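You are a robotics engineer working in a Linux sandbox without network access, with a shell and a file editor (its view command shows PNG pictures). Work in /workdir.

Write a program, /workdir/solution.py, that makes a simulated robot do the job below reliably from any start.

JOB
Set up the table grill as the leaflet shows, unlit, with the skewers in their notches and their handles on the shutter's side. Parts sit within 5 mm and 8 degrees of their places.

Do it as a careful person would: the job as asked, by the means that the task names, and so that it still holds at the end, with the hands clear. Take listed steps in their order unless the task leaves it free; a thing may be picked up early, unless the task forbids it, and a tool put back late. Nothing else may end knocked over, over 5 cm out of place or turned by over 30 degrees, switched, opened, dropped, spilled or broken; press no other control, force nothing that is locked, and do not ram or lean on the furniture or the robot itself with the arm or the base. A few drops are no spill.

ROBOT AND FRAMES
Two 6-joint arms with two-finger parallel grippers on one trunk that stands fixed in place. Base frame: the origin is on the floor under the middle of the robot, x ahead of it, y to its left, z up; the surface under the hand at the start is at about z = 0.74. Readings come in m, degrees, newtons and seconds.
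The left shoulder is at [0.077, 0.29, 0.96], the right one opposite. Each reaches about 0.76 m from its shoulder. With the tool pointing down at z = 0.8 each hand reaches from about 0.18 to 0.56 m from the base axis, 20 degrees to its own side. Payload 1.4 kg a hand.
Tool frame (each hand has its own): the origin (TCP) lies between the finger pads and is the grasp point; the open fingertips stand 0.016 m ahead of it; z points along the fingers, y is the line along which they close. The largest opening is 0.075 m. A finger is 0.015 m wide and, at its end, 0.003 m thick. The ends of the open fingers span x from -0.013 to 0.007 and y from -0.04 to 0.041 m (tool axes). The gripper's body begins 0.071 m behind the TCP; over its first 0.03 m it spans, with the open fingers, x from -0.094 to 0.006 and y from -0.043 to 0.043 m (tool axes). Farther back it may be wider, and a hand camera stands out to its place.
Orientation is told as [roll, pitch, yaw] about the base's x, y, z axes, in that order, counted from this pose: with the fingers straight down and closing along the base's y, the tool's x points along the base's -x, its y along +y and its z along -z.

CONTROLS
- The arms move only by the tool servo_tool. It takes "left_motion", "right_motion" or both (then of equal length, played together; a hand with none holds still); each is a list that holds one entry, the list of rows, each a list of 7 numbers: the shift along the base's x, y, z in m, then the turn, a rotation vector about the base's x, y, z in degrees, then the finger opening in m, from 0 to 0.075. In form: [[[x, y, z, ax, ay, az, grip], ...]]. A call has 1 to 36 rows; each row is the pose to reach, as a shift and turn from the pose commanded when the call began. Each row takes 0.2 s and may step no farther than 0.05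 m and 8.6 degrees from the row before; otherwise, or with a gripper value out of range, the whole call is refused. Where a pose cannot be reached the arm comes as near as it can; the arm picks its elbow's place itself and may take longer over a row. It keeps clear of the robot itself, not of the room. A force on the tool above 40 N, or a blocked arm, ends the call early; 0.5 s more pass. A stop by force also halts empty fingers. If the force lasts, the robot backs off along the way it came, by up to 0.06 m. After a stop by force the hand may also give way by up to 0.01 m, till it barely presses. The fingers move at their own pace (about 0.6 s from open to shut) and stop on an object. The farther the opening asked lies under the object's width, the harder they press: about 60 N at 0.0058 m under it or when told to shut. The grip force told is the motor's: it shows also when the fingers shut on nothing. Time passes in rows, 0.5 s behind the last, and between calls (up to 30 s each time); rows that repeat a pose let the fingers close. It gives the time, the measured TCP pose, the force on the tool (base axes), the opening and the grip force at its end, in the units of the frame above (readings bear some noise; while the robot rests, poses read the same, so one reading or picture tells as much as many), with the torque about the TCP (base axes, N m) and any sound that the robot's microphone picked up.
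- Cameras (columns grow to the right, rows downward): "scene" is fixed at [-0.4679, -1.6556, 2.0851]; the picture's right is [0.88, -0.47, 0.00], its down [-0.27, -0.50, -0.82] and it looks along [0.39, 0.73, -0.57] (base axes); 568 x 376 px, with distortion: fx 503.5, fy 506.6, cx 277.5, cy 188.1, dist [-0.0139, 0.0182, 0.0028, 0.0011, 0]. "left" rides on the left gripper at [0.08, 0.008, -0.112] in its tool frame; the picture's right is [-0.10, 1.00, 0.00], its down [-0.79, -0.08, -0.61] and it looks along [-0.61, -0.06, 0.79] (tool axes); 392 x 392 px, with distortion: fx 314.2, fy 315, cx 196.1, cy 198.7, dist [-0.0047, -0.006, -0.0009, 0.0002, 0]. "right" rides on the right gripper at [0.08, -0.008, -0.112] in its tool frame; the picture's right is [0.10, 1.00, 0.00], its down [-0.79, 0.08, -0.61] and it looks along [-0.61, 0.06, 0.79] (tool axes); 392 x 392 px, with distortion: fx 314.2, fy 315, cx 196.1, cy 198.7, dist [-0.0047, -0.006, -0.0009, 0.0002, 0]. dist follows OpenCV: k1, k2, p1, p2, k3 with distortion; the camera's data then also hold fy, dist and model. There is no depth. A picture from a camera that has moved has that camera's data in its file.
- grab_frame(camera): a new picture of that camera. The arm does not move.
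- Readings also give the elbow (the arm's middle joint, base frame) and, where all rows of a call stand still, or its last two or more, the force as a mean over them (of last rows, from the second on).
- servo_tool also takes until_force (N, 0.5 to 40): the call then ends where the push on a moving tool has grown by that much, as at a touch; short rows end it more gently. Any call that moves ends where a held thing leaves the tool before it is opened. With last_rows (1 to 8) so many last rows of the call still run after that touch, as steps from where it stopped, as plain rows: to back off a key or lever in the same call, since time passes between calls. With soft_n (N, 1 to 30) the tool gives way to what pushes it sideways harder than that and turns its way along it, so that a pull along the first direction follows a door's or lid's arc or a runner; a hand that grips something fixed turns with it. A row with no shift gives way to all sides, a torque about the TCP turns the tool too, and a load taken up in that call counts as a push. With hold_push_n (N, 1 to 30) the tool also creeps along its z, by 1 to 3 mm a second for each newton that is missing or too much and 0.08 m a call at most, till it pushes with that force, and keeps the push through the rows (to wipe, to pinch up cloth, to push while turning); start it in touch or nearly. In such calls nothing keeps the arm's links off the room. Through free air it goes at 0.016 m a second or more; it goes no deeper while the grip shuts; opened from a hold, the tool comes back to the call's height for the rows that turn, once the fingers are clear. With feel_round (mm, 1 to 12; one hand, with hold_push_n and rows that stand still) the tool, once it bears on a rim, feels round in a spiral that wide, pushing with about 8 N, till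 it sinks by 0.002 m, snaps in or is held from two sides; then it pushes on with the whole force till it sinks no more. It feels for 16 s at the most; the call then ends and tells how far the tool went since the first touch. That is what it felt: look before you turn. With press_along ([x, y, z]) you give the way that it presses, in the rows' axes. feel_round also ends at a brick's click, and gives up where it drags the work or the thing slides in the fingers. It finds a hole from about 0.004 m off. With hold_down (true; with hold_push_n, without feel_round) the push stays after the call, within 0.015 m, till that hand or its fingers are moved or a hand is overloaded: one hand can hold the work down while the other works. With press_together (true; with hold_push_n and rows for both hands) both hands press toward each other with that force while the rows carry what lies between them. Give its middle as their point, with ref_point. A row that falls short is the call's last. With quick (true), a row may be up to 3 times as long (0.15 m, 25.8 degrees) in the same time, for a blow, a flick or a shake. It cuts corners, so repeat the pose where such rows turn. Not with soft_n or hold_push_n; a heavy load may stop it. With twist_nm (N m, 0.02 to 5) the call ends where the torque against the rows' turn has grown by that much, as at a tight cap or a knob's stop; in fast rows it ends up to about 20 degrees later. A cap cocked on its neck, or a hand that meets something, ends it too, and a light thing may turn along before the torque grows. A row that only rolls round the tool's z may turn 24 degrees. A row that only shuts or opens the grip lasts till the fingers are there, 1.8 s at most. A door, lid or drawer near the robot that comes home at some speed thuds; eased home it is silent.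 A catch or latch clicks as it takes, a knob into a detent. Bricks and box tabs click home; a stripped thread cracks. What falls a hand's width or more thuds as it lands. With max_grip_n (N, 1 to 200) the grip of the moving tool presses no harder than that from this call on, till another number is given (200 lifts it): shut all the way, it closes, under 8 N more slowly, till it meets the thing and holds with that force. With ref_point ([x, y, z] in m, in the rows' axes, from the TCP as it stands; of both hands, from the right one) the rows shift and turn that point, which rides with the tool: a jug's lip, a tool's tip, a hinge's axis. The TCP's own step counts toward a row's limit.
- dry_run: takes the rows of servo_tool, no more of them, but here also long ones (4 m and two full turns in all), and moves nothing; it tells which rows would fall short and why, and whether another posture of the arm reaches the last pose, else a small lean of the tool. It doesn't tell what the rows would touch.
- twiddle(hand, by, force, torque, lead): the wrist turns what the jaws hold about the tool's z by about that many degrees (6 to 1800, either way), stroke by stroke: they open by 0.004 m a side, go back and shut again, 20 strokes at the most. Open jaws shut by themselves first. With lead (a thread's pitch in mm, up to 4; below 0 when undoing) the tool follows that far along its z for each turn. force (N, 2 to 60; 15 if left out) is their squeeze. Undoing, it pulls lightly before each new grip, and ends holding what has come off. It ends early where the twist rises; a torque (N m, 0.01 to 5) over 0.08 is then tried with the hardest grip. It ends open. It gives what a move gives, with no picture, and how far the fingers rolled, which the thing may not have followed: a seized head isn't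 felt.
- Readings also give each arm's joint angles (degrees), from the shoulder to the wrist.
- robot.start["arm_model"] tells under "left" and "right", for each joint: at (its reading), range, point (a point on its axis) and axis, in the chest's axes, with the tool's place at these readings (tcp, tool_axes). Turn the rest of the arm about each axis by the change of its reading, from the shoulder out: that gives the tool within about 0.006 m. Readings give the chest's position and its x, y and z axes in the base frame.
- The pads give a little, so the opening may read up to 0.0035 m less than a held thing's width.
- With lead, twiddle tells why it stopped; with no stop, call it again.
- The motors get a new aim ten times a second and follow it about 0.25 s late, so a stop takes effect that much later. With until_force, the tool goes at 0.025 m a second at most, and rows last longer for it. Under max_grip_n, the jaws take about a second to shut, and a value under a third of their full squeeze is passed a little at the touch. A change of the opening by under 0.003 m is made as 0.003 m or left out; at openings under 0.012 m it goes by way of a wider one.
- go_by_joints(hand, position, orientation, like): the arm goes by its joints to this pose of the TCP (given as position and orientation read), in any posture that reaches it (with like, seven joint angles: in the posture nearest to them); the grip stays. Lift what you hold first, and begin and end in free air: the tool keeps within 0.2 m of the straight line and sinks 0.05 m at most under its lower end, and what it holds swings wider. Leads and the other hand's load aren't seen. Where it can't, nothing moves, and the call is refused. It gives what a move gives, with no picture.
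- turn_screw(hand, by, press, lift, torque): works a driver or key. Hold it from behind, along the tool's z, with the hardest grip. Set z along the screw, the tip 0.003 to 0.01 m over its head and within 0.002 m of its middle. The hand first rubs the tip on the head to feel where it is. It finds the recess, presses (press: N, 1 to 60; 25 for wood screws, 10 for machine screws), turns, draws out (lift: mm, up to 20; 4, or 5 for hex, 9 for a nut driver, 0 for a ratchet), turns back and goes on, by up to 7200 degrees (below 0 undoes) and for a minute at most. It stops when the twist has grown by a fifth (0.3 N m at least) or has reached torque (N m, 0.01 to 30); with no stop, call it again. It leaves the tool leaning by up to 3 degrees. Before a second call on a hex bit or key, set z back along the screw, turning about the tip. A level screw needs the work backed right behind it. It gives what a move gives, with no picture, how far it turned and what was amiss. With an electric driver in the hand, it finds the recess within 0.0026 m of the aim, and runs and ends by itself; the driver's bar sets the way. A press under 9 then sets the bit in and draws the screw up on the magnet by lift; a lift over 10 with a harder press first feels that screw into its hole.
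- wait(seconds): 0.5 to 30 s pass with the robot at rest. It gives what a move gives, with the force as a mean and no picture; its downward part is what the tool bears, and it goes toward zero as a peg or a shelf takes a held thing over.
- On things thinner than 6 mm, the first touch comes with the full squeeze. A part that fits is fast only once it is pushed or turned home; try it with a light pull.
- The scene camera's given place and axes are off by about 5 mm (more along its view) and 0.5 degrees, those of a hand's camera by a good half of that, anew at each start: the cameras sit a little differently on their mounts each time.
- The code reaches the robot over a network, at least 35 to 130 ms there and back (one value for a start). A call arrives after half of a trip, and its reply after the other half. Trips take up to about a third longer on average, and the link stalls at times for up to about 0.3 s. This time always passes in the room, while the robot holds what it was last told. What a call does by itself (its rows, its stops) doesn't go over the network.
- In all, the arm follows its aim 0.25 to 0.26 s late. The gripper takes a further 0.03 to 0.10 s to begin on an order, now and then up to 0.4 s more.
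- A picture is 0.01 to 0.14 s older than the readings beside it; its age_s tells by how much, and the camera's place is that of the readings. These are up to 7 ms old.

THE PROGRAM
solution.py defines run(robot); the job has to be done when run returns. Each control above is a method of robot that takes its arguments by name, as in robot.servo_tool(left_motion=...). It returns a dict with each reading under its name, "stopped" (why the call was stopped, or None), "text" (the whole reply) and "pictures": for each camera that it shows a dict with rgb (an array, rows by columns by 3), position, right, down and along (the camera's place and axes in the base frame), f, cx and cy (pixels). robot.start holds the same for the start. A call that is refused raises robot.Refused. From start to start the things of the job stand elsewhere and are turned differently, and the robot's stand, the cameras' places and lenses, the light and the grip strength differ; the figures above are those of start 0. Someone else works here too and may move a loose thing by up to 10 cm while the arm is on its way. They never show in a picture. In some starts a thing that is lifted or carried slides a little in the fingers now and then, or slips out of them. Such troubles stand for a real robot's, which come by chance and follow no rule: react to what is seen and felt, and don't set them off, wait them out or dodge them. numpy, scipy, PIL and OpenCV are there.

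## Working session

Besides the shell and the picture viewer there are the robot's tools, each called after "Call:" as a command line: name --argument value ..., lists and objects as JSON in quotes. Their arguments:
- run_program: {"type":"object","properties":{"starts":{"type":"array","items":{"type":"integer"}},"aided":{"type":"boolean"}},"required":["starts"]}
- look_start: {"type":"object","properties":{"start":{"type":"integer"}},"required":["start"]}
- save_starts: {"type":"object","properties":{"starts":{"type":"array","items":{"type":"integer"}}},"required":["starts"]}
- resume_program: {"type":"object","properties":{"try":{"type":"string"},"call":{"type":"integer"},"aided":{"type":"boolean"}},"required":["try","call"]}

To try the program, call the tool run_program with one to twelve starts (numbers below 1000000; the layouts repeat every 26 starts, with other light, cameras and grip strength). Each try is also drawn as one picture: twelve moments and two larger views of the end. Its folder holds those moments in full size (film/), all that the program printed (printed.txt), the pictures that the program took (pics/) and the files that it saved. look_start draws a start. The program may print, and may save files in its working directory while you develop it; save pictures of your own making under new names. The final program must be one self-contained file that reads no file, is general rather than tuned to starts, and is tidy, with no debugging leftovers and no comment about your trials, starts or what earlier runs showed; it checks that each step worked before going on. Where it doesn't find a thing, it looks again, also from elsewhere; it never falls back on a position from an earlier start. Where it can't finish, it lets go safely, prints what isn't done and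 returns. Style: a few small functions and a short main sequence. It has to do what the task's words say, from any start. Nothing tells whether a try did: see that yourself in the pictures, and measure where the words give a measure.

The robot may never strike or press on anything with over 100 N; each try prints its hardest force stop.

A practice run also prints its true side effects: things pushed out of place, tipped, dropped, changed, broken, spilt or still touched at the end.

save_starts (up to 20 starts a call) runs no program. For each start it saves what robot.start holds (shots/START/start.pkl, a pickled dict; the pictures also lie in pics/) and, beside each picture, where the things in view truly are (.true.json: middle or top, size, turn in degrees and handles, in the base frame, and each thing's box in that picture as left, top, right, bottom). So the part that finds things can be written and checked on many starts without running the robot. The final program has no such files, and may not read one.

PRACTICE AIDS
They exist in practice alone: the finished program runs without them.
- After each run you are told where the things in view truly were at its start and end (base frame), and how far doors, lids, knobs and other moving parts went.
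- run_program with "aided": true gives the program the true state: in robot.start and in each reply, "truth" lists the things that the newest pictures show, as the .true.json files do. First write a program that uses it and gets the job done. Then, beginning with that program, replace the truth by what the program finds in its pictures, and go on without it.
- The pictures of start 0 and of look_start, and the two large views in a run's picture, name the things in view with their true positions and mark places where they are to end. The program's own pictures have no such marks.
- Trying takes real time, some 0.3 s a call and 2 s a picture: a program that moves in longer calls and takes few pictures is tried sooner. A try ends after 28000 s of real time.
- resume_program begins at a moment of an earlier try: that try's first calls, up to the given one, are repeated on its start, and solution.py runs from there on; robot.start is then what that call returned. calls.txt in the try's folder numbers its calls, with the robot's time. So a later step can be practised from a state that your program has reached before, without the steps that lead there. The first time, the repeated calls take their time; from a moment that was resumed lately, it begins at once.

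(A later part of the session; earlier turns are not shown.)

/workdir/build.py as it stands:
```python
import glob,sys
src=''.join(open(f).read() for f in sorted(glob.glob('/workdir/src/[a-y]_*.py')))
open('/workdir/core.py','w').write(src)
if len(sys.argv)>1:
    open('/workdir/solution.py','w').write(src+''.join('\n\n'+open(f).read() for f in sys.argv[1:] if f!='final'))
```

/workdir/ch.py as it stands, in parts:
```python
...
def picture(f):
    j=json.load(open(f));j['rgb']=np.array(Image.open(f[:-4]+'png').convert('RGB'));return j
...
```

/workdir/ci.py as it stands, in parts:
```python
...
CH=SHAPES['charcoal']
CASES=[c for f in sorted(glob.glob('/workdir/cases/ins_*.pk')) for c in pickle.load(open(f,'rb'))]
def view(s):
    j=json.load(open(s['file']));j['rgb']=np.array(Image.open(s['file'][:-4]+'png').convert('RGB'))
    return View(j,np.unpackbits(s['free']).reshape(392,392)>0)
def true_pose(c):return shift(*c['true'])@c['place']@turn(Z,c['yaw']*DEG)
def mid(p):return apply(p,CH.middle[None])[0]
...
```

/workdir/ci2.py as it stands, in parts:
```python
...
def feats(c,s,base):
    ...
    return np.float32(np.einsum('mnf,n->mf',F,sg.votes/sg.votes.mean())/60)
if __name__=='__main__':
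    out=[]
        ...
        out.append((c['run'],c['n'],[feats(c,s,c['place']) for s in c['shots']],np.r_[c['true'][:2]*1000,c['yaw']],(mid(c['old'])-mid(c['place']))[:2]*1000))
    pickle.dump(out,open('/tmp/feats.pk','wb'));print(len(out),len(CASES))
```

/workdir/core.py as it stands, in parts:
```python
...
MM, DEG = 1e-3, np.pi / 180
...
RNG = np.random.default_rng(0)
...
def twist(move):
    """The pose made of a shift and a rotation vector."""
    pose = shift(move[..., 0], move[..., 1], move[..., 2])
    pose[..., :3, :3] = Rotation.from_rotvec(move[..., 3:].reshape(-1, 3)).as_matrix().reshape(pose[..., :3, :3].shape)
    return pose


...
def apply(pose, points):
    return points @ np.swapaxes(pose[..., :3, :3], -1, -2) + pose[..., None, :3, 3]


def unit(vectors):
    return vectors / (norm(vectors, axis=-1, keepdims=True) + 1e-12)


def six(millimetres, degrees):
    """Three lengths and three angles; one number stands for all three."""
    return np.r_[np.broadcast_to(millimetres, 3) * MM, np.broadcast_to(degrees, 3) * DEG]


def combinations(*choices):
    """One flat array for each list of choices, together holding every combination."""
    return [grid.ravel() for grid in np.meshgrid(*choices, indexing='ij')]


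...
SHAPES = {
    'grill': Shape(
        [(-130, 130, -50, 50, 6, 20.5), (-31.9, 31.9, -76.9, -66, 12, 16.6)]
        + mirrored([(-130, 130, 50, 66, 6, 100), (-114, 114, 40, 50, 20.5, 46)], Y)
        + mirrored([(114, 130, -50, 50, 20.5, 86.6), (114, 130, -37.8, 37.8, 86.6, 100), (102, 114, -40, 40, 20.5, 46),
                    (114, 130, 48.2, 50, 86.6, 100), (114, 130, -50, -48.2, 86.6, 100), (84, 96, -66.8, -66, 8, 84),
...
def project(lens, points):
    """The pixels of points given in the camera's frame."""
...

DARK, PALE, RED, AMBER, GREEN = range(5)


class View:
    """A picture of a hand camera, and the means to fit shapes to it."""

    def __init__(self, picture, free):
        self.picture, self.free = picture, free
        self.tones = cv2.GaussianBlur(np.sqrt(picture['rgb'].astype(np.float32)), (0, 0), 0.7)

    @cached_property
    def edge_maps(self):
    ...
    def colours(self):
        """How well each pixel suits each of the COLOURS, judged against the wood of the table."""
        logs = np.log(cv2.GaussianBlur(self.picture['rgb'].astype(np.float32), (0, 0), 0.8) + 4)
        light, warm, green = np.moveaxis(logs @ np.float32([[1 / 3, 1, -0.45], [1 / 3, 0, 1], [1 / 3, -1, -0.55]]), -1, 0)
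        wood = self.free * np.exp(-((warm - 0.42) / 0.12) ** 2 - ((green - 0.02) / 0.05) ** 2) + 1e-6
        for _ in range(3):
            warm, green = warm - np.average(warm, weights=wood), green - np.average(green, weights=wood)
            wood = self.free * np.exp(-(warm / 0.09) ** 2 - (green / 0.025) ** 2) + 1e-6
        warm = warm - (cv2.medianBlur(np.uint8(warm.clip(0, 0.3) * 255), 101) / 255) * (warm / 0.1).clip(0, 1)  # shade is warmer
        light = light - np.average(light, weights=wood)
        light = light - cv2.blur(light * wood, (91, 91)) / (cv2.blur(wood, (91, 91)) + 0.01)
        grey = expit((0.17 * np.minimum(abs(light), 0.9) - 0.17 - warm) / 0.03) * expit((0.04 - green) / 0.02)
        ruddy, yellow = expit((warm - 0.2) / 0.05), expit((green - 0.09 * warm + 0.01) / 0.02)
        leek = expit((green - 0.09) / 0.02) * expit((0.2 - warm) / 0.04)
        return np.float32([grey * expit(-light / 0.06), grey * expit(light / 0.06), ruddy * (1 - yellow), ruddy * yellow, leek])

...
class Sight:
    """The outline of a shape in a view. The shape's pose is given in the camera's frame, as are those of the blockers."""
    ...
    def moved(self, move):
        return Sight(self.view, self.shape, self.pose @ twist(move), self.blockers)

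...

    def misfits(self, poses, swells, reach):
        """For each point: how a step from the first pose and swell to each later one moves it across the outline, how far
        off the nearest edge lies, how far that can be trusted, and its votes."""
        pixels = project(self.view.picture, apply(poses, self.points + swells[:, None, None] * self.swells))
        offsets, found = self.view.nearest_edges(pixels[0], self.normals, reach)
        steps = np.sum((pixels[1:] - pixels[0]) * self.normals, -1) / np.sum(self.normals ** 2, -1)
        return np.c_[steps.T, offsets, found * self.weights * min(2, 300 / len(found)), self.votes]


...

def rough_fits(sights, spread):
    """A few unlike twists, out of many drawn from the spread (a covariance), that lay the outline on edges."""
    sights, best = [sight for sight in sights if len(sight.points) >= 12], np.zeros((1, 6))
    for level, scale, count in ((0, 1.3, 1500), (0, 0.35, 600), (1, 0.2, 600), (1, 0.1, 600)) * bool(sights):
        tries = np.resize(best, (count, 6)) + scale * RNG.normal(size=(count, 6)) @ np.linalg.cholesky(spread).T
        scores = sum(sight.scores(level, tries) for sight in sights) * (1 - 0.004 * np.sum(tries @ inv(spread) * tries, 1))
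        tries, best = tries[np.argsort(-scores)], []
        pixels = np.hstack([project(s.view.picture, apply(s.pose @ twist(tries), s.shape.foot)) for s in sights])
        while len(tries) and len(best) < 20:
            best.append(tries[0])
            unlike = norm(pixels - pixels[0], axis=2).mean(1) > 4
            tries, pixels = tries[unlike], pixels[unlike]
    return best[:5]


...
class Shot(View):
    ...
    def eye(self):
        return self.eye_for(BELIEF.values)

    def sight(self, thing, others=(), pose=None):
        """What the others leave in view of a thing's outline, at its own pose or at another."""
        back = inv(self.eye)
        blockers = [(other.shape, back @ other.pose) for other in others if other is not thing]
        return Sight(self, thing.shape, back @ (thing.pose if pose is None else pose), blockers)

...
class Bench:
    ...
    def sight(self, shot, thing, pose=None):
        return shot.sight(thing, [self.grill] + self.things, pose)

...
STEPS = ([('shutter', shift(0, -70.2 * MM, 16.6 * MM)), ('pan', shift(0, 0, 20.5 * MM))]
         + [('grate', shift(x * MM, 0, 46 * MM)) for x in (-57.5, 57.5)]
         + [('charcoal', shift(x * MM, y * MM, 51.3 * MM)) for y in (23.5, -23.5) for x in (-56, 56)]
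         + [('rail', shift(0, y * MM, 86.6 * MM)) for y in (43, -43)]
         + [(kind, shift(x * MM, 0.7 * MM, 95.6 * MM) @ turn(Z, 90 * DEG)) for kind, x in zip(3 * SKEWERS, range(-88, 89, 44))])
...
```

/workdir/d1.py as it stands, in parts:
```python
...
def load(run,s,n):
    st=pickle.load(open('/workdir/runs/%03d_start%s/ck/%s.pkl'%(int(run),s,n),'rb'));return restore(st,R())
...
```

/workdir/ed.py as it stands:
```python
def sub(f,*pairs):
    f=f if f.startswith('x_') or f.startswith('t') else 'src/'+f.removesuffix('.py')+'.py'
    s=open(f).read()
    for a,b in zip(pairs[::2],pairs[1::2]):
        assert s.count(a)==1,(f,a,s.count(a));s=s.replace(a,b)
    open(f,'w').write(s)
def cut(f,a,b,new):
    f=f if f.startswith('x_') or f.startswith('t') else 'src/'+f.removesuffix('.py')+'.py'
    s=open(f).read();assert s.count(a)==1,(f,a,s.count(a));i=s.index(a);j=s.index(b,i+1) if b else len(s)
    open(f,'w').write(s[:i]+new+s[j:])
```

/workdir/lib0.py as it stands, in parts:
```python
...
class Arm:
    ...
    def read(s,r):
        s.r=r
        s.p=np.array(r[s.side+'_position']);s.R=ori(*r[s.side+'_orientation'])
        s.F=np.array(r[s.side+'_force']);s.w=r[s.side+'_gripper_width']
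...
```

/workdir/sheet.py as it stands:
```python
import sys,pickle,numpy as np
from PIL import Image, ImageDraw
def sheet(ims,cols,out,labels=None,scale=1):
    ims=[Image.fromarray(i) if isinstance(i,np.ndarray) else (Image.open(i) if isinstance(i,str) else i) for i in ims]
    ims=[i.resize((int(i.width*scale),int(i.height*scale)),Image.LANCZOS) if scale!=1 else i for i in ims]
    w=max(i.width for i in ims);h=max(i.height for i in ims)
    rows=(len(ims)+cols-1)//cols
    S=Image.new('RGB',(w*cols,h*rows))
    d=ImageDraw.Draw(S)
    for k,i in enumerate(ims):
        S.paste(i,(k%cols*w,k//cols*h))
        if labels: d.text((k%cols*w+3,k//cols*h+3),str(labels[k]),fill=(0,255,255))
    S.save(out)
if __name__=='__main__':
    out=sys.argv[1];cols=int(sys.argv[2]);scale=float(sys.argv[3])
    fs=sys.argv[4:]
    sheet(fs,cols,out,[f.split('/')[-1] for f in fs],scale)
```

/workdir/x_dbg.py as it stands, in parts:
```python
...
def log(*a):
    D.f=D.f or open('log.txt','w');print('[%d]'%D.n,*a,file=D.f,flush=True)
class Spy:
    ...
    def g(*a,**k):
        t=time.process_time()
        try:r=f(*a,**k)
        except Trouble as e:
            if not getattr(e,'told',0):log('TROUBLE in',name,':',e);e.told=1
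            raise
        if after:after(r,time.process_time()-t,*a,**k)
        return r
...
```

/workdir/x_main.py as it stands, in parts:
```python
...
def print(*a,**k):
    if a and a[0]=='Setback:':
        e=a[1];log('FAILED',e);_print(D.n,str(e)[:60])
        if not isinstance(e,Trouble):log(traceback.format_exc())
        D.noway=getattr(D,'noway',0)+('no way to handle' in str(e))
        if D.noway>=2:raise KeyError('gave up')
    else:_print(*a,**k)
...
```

```bash
cd /workdir; cat > ci3.py <<'EOF'
import pickle,numpy as np,sys
from scipy.optimize import minimize
from scipy.special import logsumexp,softmax
np.set_printoptions(precision=1,suppress=True,linewidth=200)
D=pickle.load(open('/tmp/feats.pk','rb'))
G=np.stack([g.ravel() for g in np.meshgrid(np.arange(-12,12.1,1.5),np.arange(-10,10.1,1.25),np.arange(-12,12.1,3),indexing='ij')],1)
F=np.array([np.mean(d[2][:2],0) for d in D]);F1=np.array([d[2][0] for d in D]);T=np.array([d[3] for d in D]);OLD=np.array([d[4] for d in D])
runs=np.array([d[0] for d in D]);fold=np.unique(runs,return_inverse=True)[1]%4
LAB=softmax(-0.5*(((G[None]-T[:,None])/(0.9,0.8,1.8))**2).sum(-1),1).astype(np.float32)
def train(F,LAB,lam=2e-4):
    F=F-F.mean(1,keepdims=True);target=np.einsum('nm,nmf->f',LAB,F)
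    def f(w):
        s=F@np.float32(w);z=logsumexp(s,1);p=np.exp(s-z[:,None])
        return (z.sum()-target@w)/len(F)+lam*w@w,(np.einsum('nm,nmf->f',p,F)-target)/len(F)+2*lam*w
    return minimize(f,np.zeros(F.shape[-1]),jac=True,method='L-BFGS-B',options=dict(maxiter=80)).x
def est(F,w,prior=6):
    s=F@w-0.5*((G/(prior,prior,8))**2).sum(-1);b=G[s.argmax(1)]
    s=s-1e3*((((G[None]-b[:,None])/(3.1,2.6,6.1))**2).max(-1)>1)
    return softmax(s,1)@G
def rep(name,E):
    e=np.linalg.norm(E[:,:2],axis=1);print(name,'rms',np.sqrt((E**2).mean(0)).round(2).tolist(),'mean',E.mean(0),'>2:',(e>2).sum(),'>3:',(e>3).sum(),'max',np.sort(e)[-4:],flush=True)
def cv(name,A):
    E=np.zeros_like(T);E1=E.copy()
    for k in range(4):
        w=train(F[fold!=k]@A,LAB[fold!=k]);E[fold==k]=est(F[fold==k]@A,w)-T[fold==k];E1[fold==k]=est(F1[fold==k]@A,w)-T[fold==k]
    rep(name,E);rep('   one view',E1);print('   w',w);return E
if __name__=='__main__':
    rep('old',OLD-T[:,:2]);I=np.eye(38,dtype=np.float32)
    cv('all',I);cv('signed',I[:,:9]);cv('signed+tan',I[:,np.r_[:9,18:28]]);cv('no warm',I[:,:28]);cv('abs',I[:,9:18])
EOF
export OMP_NUM_THREADS=2; time python ci3.py
```

```text
old rms [1.73, 1.41] mean [-0.   0.3] >2: 32 >3: 11 max [5.8 6.  6.9 8.4]
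all rms [0.94, 0.73, 0.8] mean [ 0.3 -0.1  0.1] >2: 7 >3: 1 max [2.2 2.7 2.8 3.6]
   one view rms [1.69, 0.95, 1.2] mean [ 0.3 -0.1  0. ] >2: 19 >3: 6 max [ 5.1  6.1  6.5 11. ]
   w [-4.3 -4.1 -5.6 -3.6  2.8  4.9  2.6  0.7  2.  -0.   0.4 -4.2 -1.8  2.   3.6  8.9  6.6 -0.9  0.4  0.9  0.  -2.9 -7.3 -7.8 -3.5 -0.3  1.4 -1.1 -2.1  0.5 -1.4 -2.7  1.2  3.3  1.3 -1.1 -3.5 -4.7]
signed rms [1.25, 1.34, 1.72] mean [0.5 0.1 0.6] >2: 24 >3: 11 max [4.4 4.5 5.5 7. ]
   one view rms [1.76, 2.07, 2.34] mean [0.5 0.4 0.5] >2: 38 >3: 26 max [6.5 7.1 7.8 8. ]
   w [-7.2 -4.2 -6.1 -6.3  1.9  6.3  4.4  2.2  3.3]
signed+tan rms [1.1, 1.05, 1.13] mean [0.4 0.1 0.3] >2: 12 >3: 4 max [3.2 3.7 4.2 7.1]
   one view rms [1.53, 1.31, 1.75] mean [0.4 0.1 0.2] >2: 25 >3: 12 max [5.2 5.9 6.6 6.7]
   w [ -6.2  -4.   -5.2  -4.4   3.    6.2   4.3   1.7   2.3   1.8   1.5  -0.8  -5.1 -10.3  -9.1  -0.3   6.    2.9  -3.1]
no warm rms [0.94, 0.77, 0.83] mean [ 0.3 -0.   0.1] >2: 6 >3: 2 max [2.6 2.6 3.1 3.5]
   one view rms [1.42, 0.96, 1.19] mean [ 0.3 -0.1  0. ] >2: 17 >3: 7 max [4.9 5.1 5.7 6.4]
   w [-4.2 -4.2 -6.1 -4.2  3.   5.9  3.4  1.5  2.2  0.3  0.4 -3.5 -0.9  2.2  3.8  9.2  6.2 -1.4  0.7  0.9 -0.4 -3.4 -8.  -8.1 -2.4  1.2  1.9 -1.9]
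abs rms [1.91, 2.62, 1.8] mean [ 0.1 -0.1 -0. ] >2: 41 >3: 21 max [10.  12.3 12.6 12.7]
   one view rms [3.04, 3.28, 2.28] mean [ 0.6 -0.5  0.1] >2: 55 >3: 39 max [12.5 12.7 12.8 13.7]
   w [ 2.2  6.9  9.2  7.4  1.9 11.1 20.7 10.  -1.3]
real	0m7.663s
user	0m12.716s
sys	0m0.351s
```

```bash
cd /workdir; cat > ci4.py <<'EOF'
exec(open('/workdir/ci3.py').read().split("if __name__")[0])
I=np.eye(38,dtype=np.float32)
w=train(F[...,:28],LAB,5e-4);print(w[:9],w[9:18],w[18:])
for name,w in dict(full=[-4,-4,-5,-3,2,5,3,2,2, 0,0,-2,-1,2,4,7,5,0, 0,0,-1,-3,-6,-6,-2,1,1,0],
   short=[0,-5,-5,-3,2,5,3,2,0, 0,0,-2,-1,2,4,7,5,0, 0,0,-1,-3,-6,-6,-2,1,1,0]).items():
    w=np.float32(w);rep(name,est(F[...,:28],w)-T);s=F[...,:28]@w
    print(' best',np.percentile(s.max(1),[0,2,5,20,50,90]),' median pose',np.percentile(np.median(s,1),[5,50,95,100]))
    A=np.array([np.mean(d[2],0) for d in D]);rep(' all views',est(A[...,:28],w)-T)
    rep(' argmax',G[s.argmax(1)]-T)
EOF
python ci4.py
```

```text
[-4.6 -4.1 -5.4 -4.2  2.5  5.5  3.5  1.5  2.1] [ 0.9 -0.2 -2.5 -1.2  1.3  4.1  8.   4.8 -0.8] [ 0.9  0.5 -0.3 -2.2 -5.4 -5.9 -1.4  2.2  1.9 -1. ]
full rms [0.98, 0.75, 0.81] mean [0.3 0.1 0.1] >2: 8 >3: 2 max [2.8 2.8 3.2 3.6]
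 best [ 7.4  8.6  9.4 11.8 14.1 16.6]  median pose [1.2 3.2 4.5 5.2]
 all views rms [0.98, 0.74, 0.81] mean [0.3 0.1 0.1] >2: 8 >3: 2 max [2.7 2.8 3.1 3.2]
 argmax rms [1.07, 1.0, 1.66] mean [0.3 0.1 0.2] >2: 13 >3: 4 max [3.  3.3 3.8 5.4]
short rms [1.02, 0.78, 0.9] mean [0.3 0.1 0.1] >2: 9 >3: 2 max [2.7 2.8 3.5 4. ]
 best [ 7.3  7.5  7.8 10.7 13.  15.3]  median pose [1.2 2.8 4.  4.6]
 all views rms [1.01, 0.78, 0.88] mean [0.3 0.1 0.1] >2: 11 >3: 2 max [2.7 2.7 3.1 3.5]
 argmax rms [1.1, 1.08, 1.7] mean [0.3 0.1 0.3] >2: 17 >3: 7 max [3.6 3.7 3.8 5.4]
```

```bash
cd /workdir; cat > /tmp/e.py <<'EOF'
from ed import *
sub('b_see',
"""DARK, PALE, RED, AMBER, GREEN = range(5)
""","""DARK, PALE, RED, AMBER, GREEN = range(5)
# Charcoal is as dark as the grates, but it darkens towards its contour and hides their slots. What speaks for it, every
# 1.5 mm from well inside the contour to just outside: a rise in brightness, an edge along it, and an edge across it.
SHADING = np.array([(-4, -4, -5, -4, 2, 5, 3, 2, 2), (0, 0, -2, -1, 2, 4, 8, 5, 0), (0, 0, 0, -2, -6, -6, -2, 2, 1)])
""",
"""        self.tones = cv2.GaussianBlur(np.sqrt(picture['rgb'].astype(np.float32)), (0, 0), 0.7)
""","""        self.tones = cv2.GaussianBlur(np.sqrt(picture['rgb'].astype(np.float32)), (0, 0), 0.7)
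        self.logs = np.log(cv2.GaussianBlur(picture['rgb'].astype(np.float32), (0, 0), 0.8) + 4)
""",
"""        logs = np.log(cv2.GaussianBlur(self.picture['rgb'].astype(np.float32), (0, 0), 0.8) + 4)
        light, warm, green = np.moveaxis(logs @""","""        light, warm, green = np.moveaxis(self.logs @""",
"""    def misfits(self, poses""","""    def shading(self, moves):
        \"\"\"How much the picture looks like charcoal along the outline after each of the twists; about one if it is.\"\"\"
        outs, (out, along) = unit(self.swells), combinations(np.arange(-9, 5, 1.5) * MM, (-MM, 0, MM))
        ways = unit(np.cross(outs, self.points - inv(self.pose)[:3, 3]))
        points = self.points[:, None] + out[:, None] * outs[:, None] + along[:, None] * ways[:, None]
        pixels = np.float32(project(self.view.picture, apply(self.pose @ twist(moves), points.reshape(-1, 3))))
        light = cv2.remap(self.view.logs.mean(-1), pixels, None, cv2.INTER_LINEAR, borderMode=cv2.BORDER_REPLICATE)
        light = light.reshape(len(moves), -1, 10, 3)
        rise, across = np.tanh(np.diff(light.mean(-1)) / 0.2), np.tanh(abs(light[..., :-1, 2] - light[..., :-1, 0]) / 0.3)
        return (rise @ SHADING[0] + abs(rise) @ SHADING[1] + across @ SHADING[2]) @ self.votes / self.votes.mean() / 720

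    def misfits(self, poses""",
"""def rough_fits(sights""","""def fit_charcoal(sights):
    \"\"\"The twist that lays a stick of charcoal on its pictures in the grill, and how well it then fits.\"\"\"
    best, spread = np.zeros((1, 6)), six((7, 7, 0.01), (0.01, 0.01, 9))
    for scale in (1, 0.3, 0.15, 0.1):
        tries = np.resize(best, (600, 6)) + scale * spread * RNG.normal(size=(600, 6))
        seen = [sight for sight in (sight.moved(best[0]) for sight in sights) if len(sight.points) >= 12]
        scores = sum(sight.shading(tries - best[0]) for sight in seen) / len(sights) - 0.03 * norm(tries / spread, axis=1) ** 2
        best = tries[np.argsort(-scores)[:int(12 + 20 * scale)]]
    return np.median(best, 0), scores.max()


def rough_fits(sights""")
EOF
PYTHONPATH=. python /tmp/e.py; python build.py; cat > ci5.py <<'EOF'
exec(open('/workdir/ci.py').read().split("if __name__")[0])
def sights(c,pose,n=2,extra=()):
    out=[]
    for s in c['shots'][:n]:
        back=inv(s['eye']);out.append(Sight(view(s),CH,back@pose,[(SHAPES[k],back@p) for k,p in [*c['things'],*extra]]+[(SHAPES['grill'],back)]))
    return out
R=[];P=[];t=time.time()
for c in CASES[int(sys.argv[1])::2]:
    sg=sights(c,c['place']);m,sc=fit_charcoal(sg);e=(mid(c['place']@twist(m))-mid(true_pose(c)))[:2]*1000
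    R.append([*e,m[5]/DEG-c['yaw'],sc])
    if norm(e)>2.5 or sc<.75:print(c['run'],c['n'],'true',c['true']*1000,c['yaw'],c['tilt'],'err',np.array(R[-1][:3]),'%.2f'%sc,[len(s.points) for s in sg])
    for _,pl in STEPS[4:8]:
        if min(norm((pl-p)[:2,3]) for k,p in c['things']+[('charcoal',c['place'])] if k=='charcoal')>.03:
            sg=sights(c,pl,extra=[('charcoal',true_pose(c))])
            if sum(len(s.points) for s in sg)>80:P.append(fit_charcoal(sg)[1])
R=np.array(R);print(len(R),'rms',np.sqrt((R[:,:3]**2).mean(0)).round(2).tolist(),np.sort(R[:,3])[:8].round(2).tolist(),'phantoms',len(P),np.sort(P)[-8:].round(2).tolist(),time.time()-t)
EOF
export OMP_NUM_THREADS=1; (python ci5.py 0 > /tmp/o1 2>&1 & python ci5.py 1 > /tmp/o2 2>&1; wait); cat /tmp/o1 /tmp/o2
```

```text
025_start120 430 true [-0.7 -3.5  1.2] 2.0 103.0 err [ 1.5  2.9 -0.6] 1.14 [66, 53]
019_start33 165 true [ 1.  -0.9  0.2] 0.0 0.0 err [ 1.7 -1.9 -0.2] 1.14 [60]
019_start43 326 true [-1.  -2.   0.2] 0.0 0.0 err [ 2.4 -0.7  0.3] 1.04 [56]
56 rms [0.85, 0.8, 0.86] [0.92, 1.04, 1.05, 1.07, 1.08, 1.08, 1.1, 1.11] phantoms 31 [0.43, 0.43, 0.46, 0.47, 0.48, 0.49, 0.52, 0.56] 59.884368658065796
022_start69 230 true [2.  2.  0.2] 0.0 0.0 err [-1.6 -2.4  2.9] 1.50 [65]
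024_start93 261 true [-2.5  0.7  0.2] -1.0 0.0 err [2.6 0.3 3.8] 1.22 [68, 58]
019_start45 228 true [-2.   0.   0.2] -2.0 0.0 err [ 3.   0.7 -1.9] 1.40 [57]
56 rms [1.01, 0.73, 1.05] [0.84, 0.9, 0.96, 1.04, 1.07, 1.08, 1.09, 1.1] phantoms 38 [0.48, 0.48, 0.49, 0.5, 0.5, 0.51, 0.54, 0.64] 65.39012169837952
```

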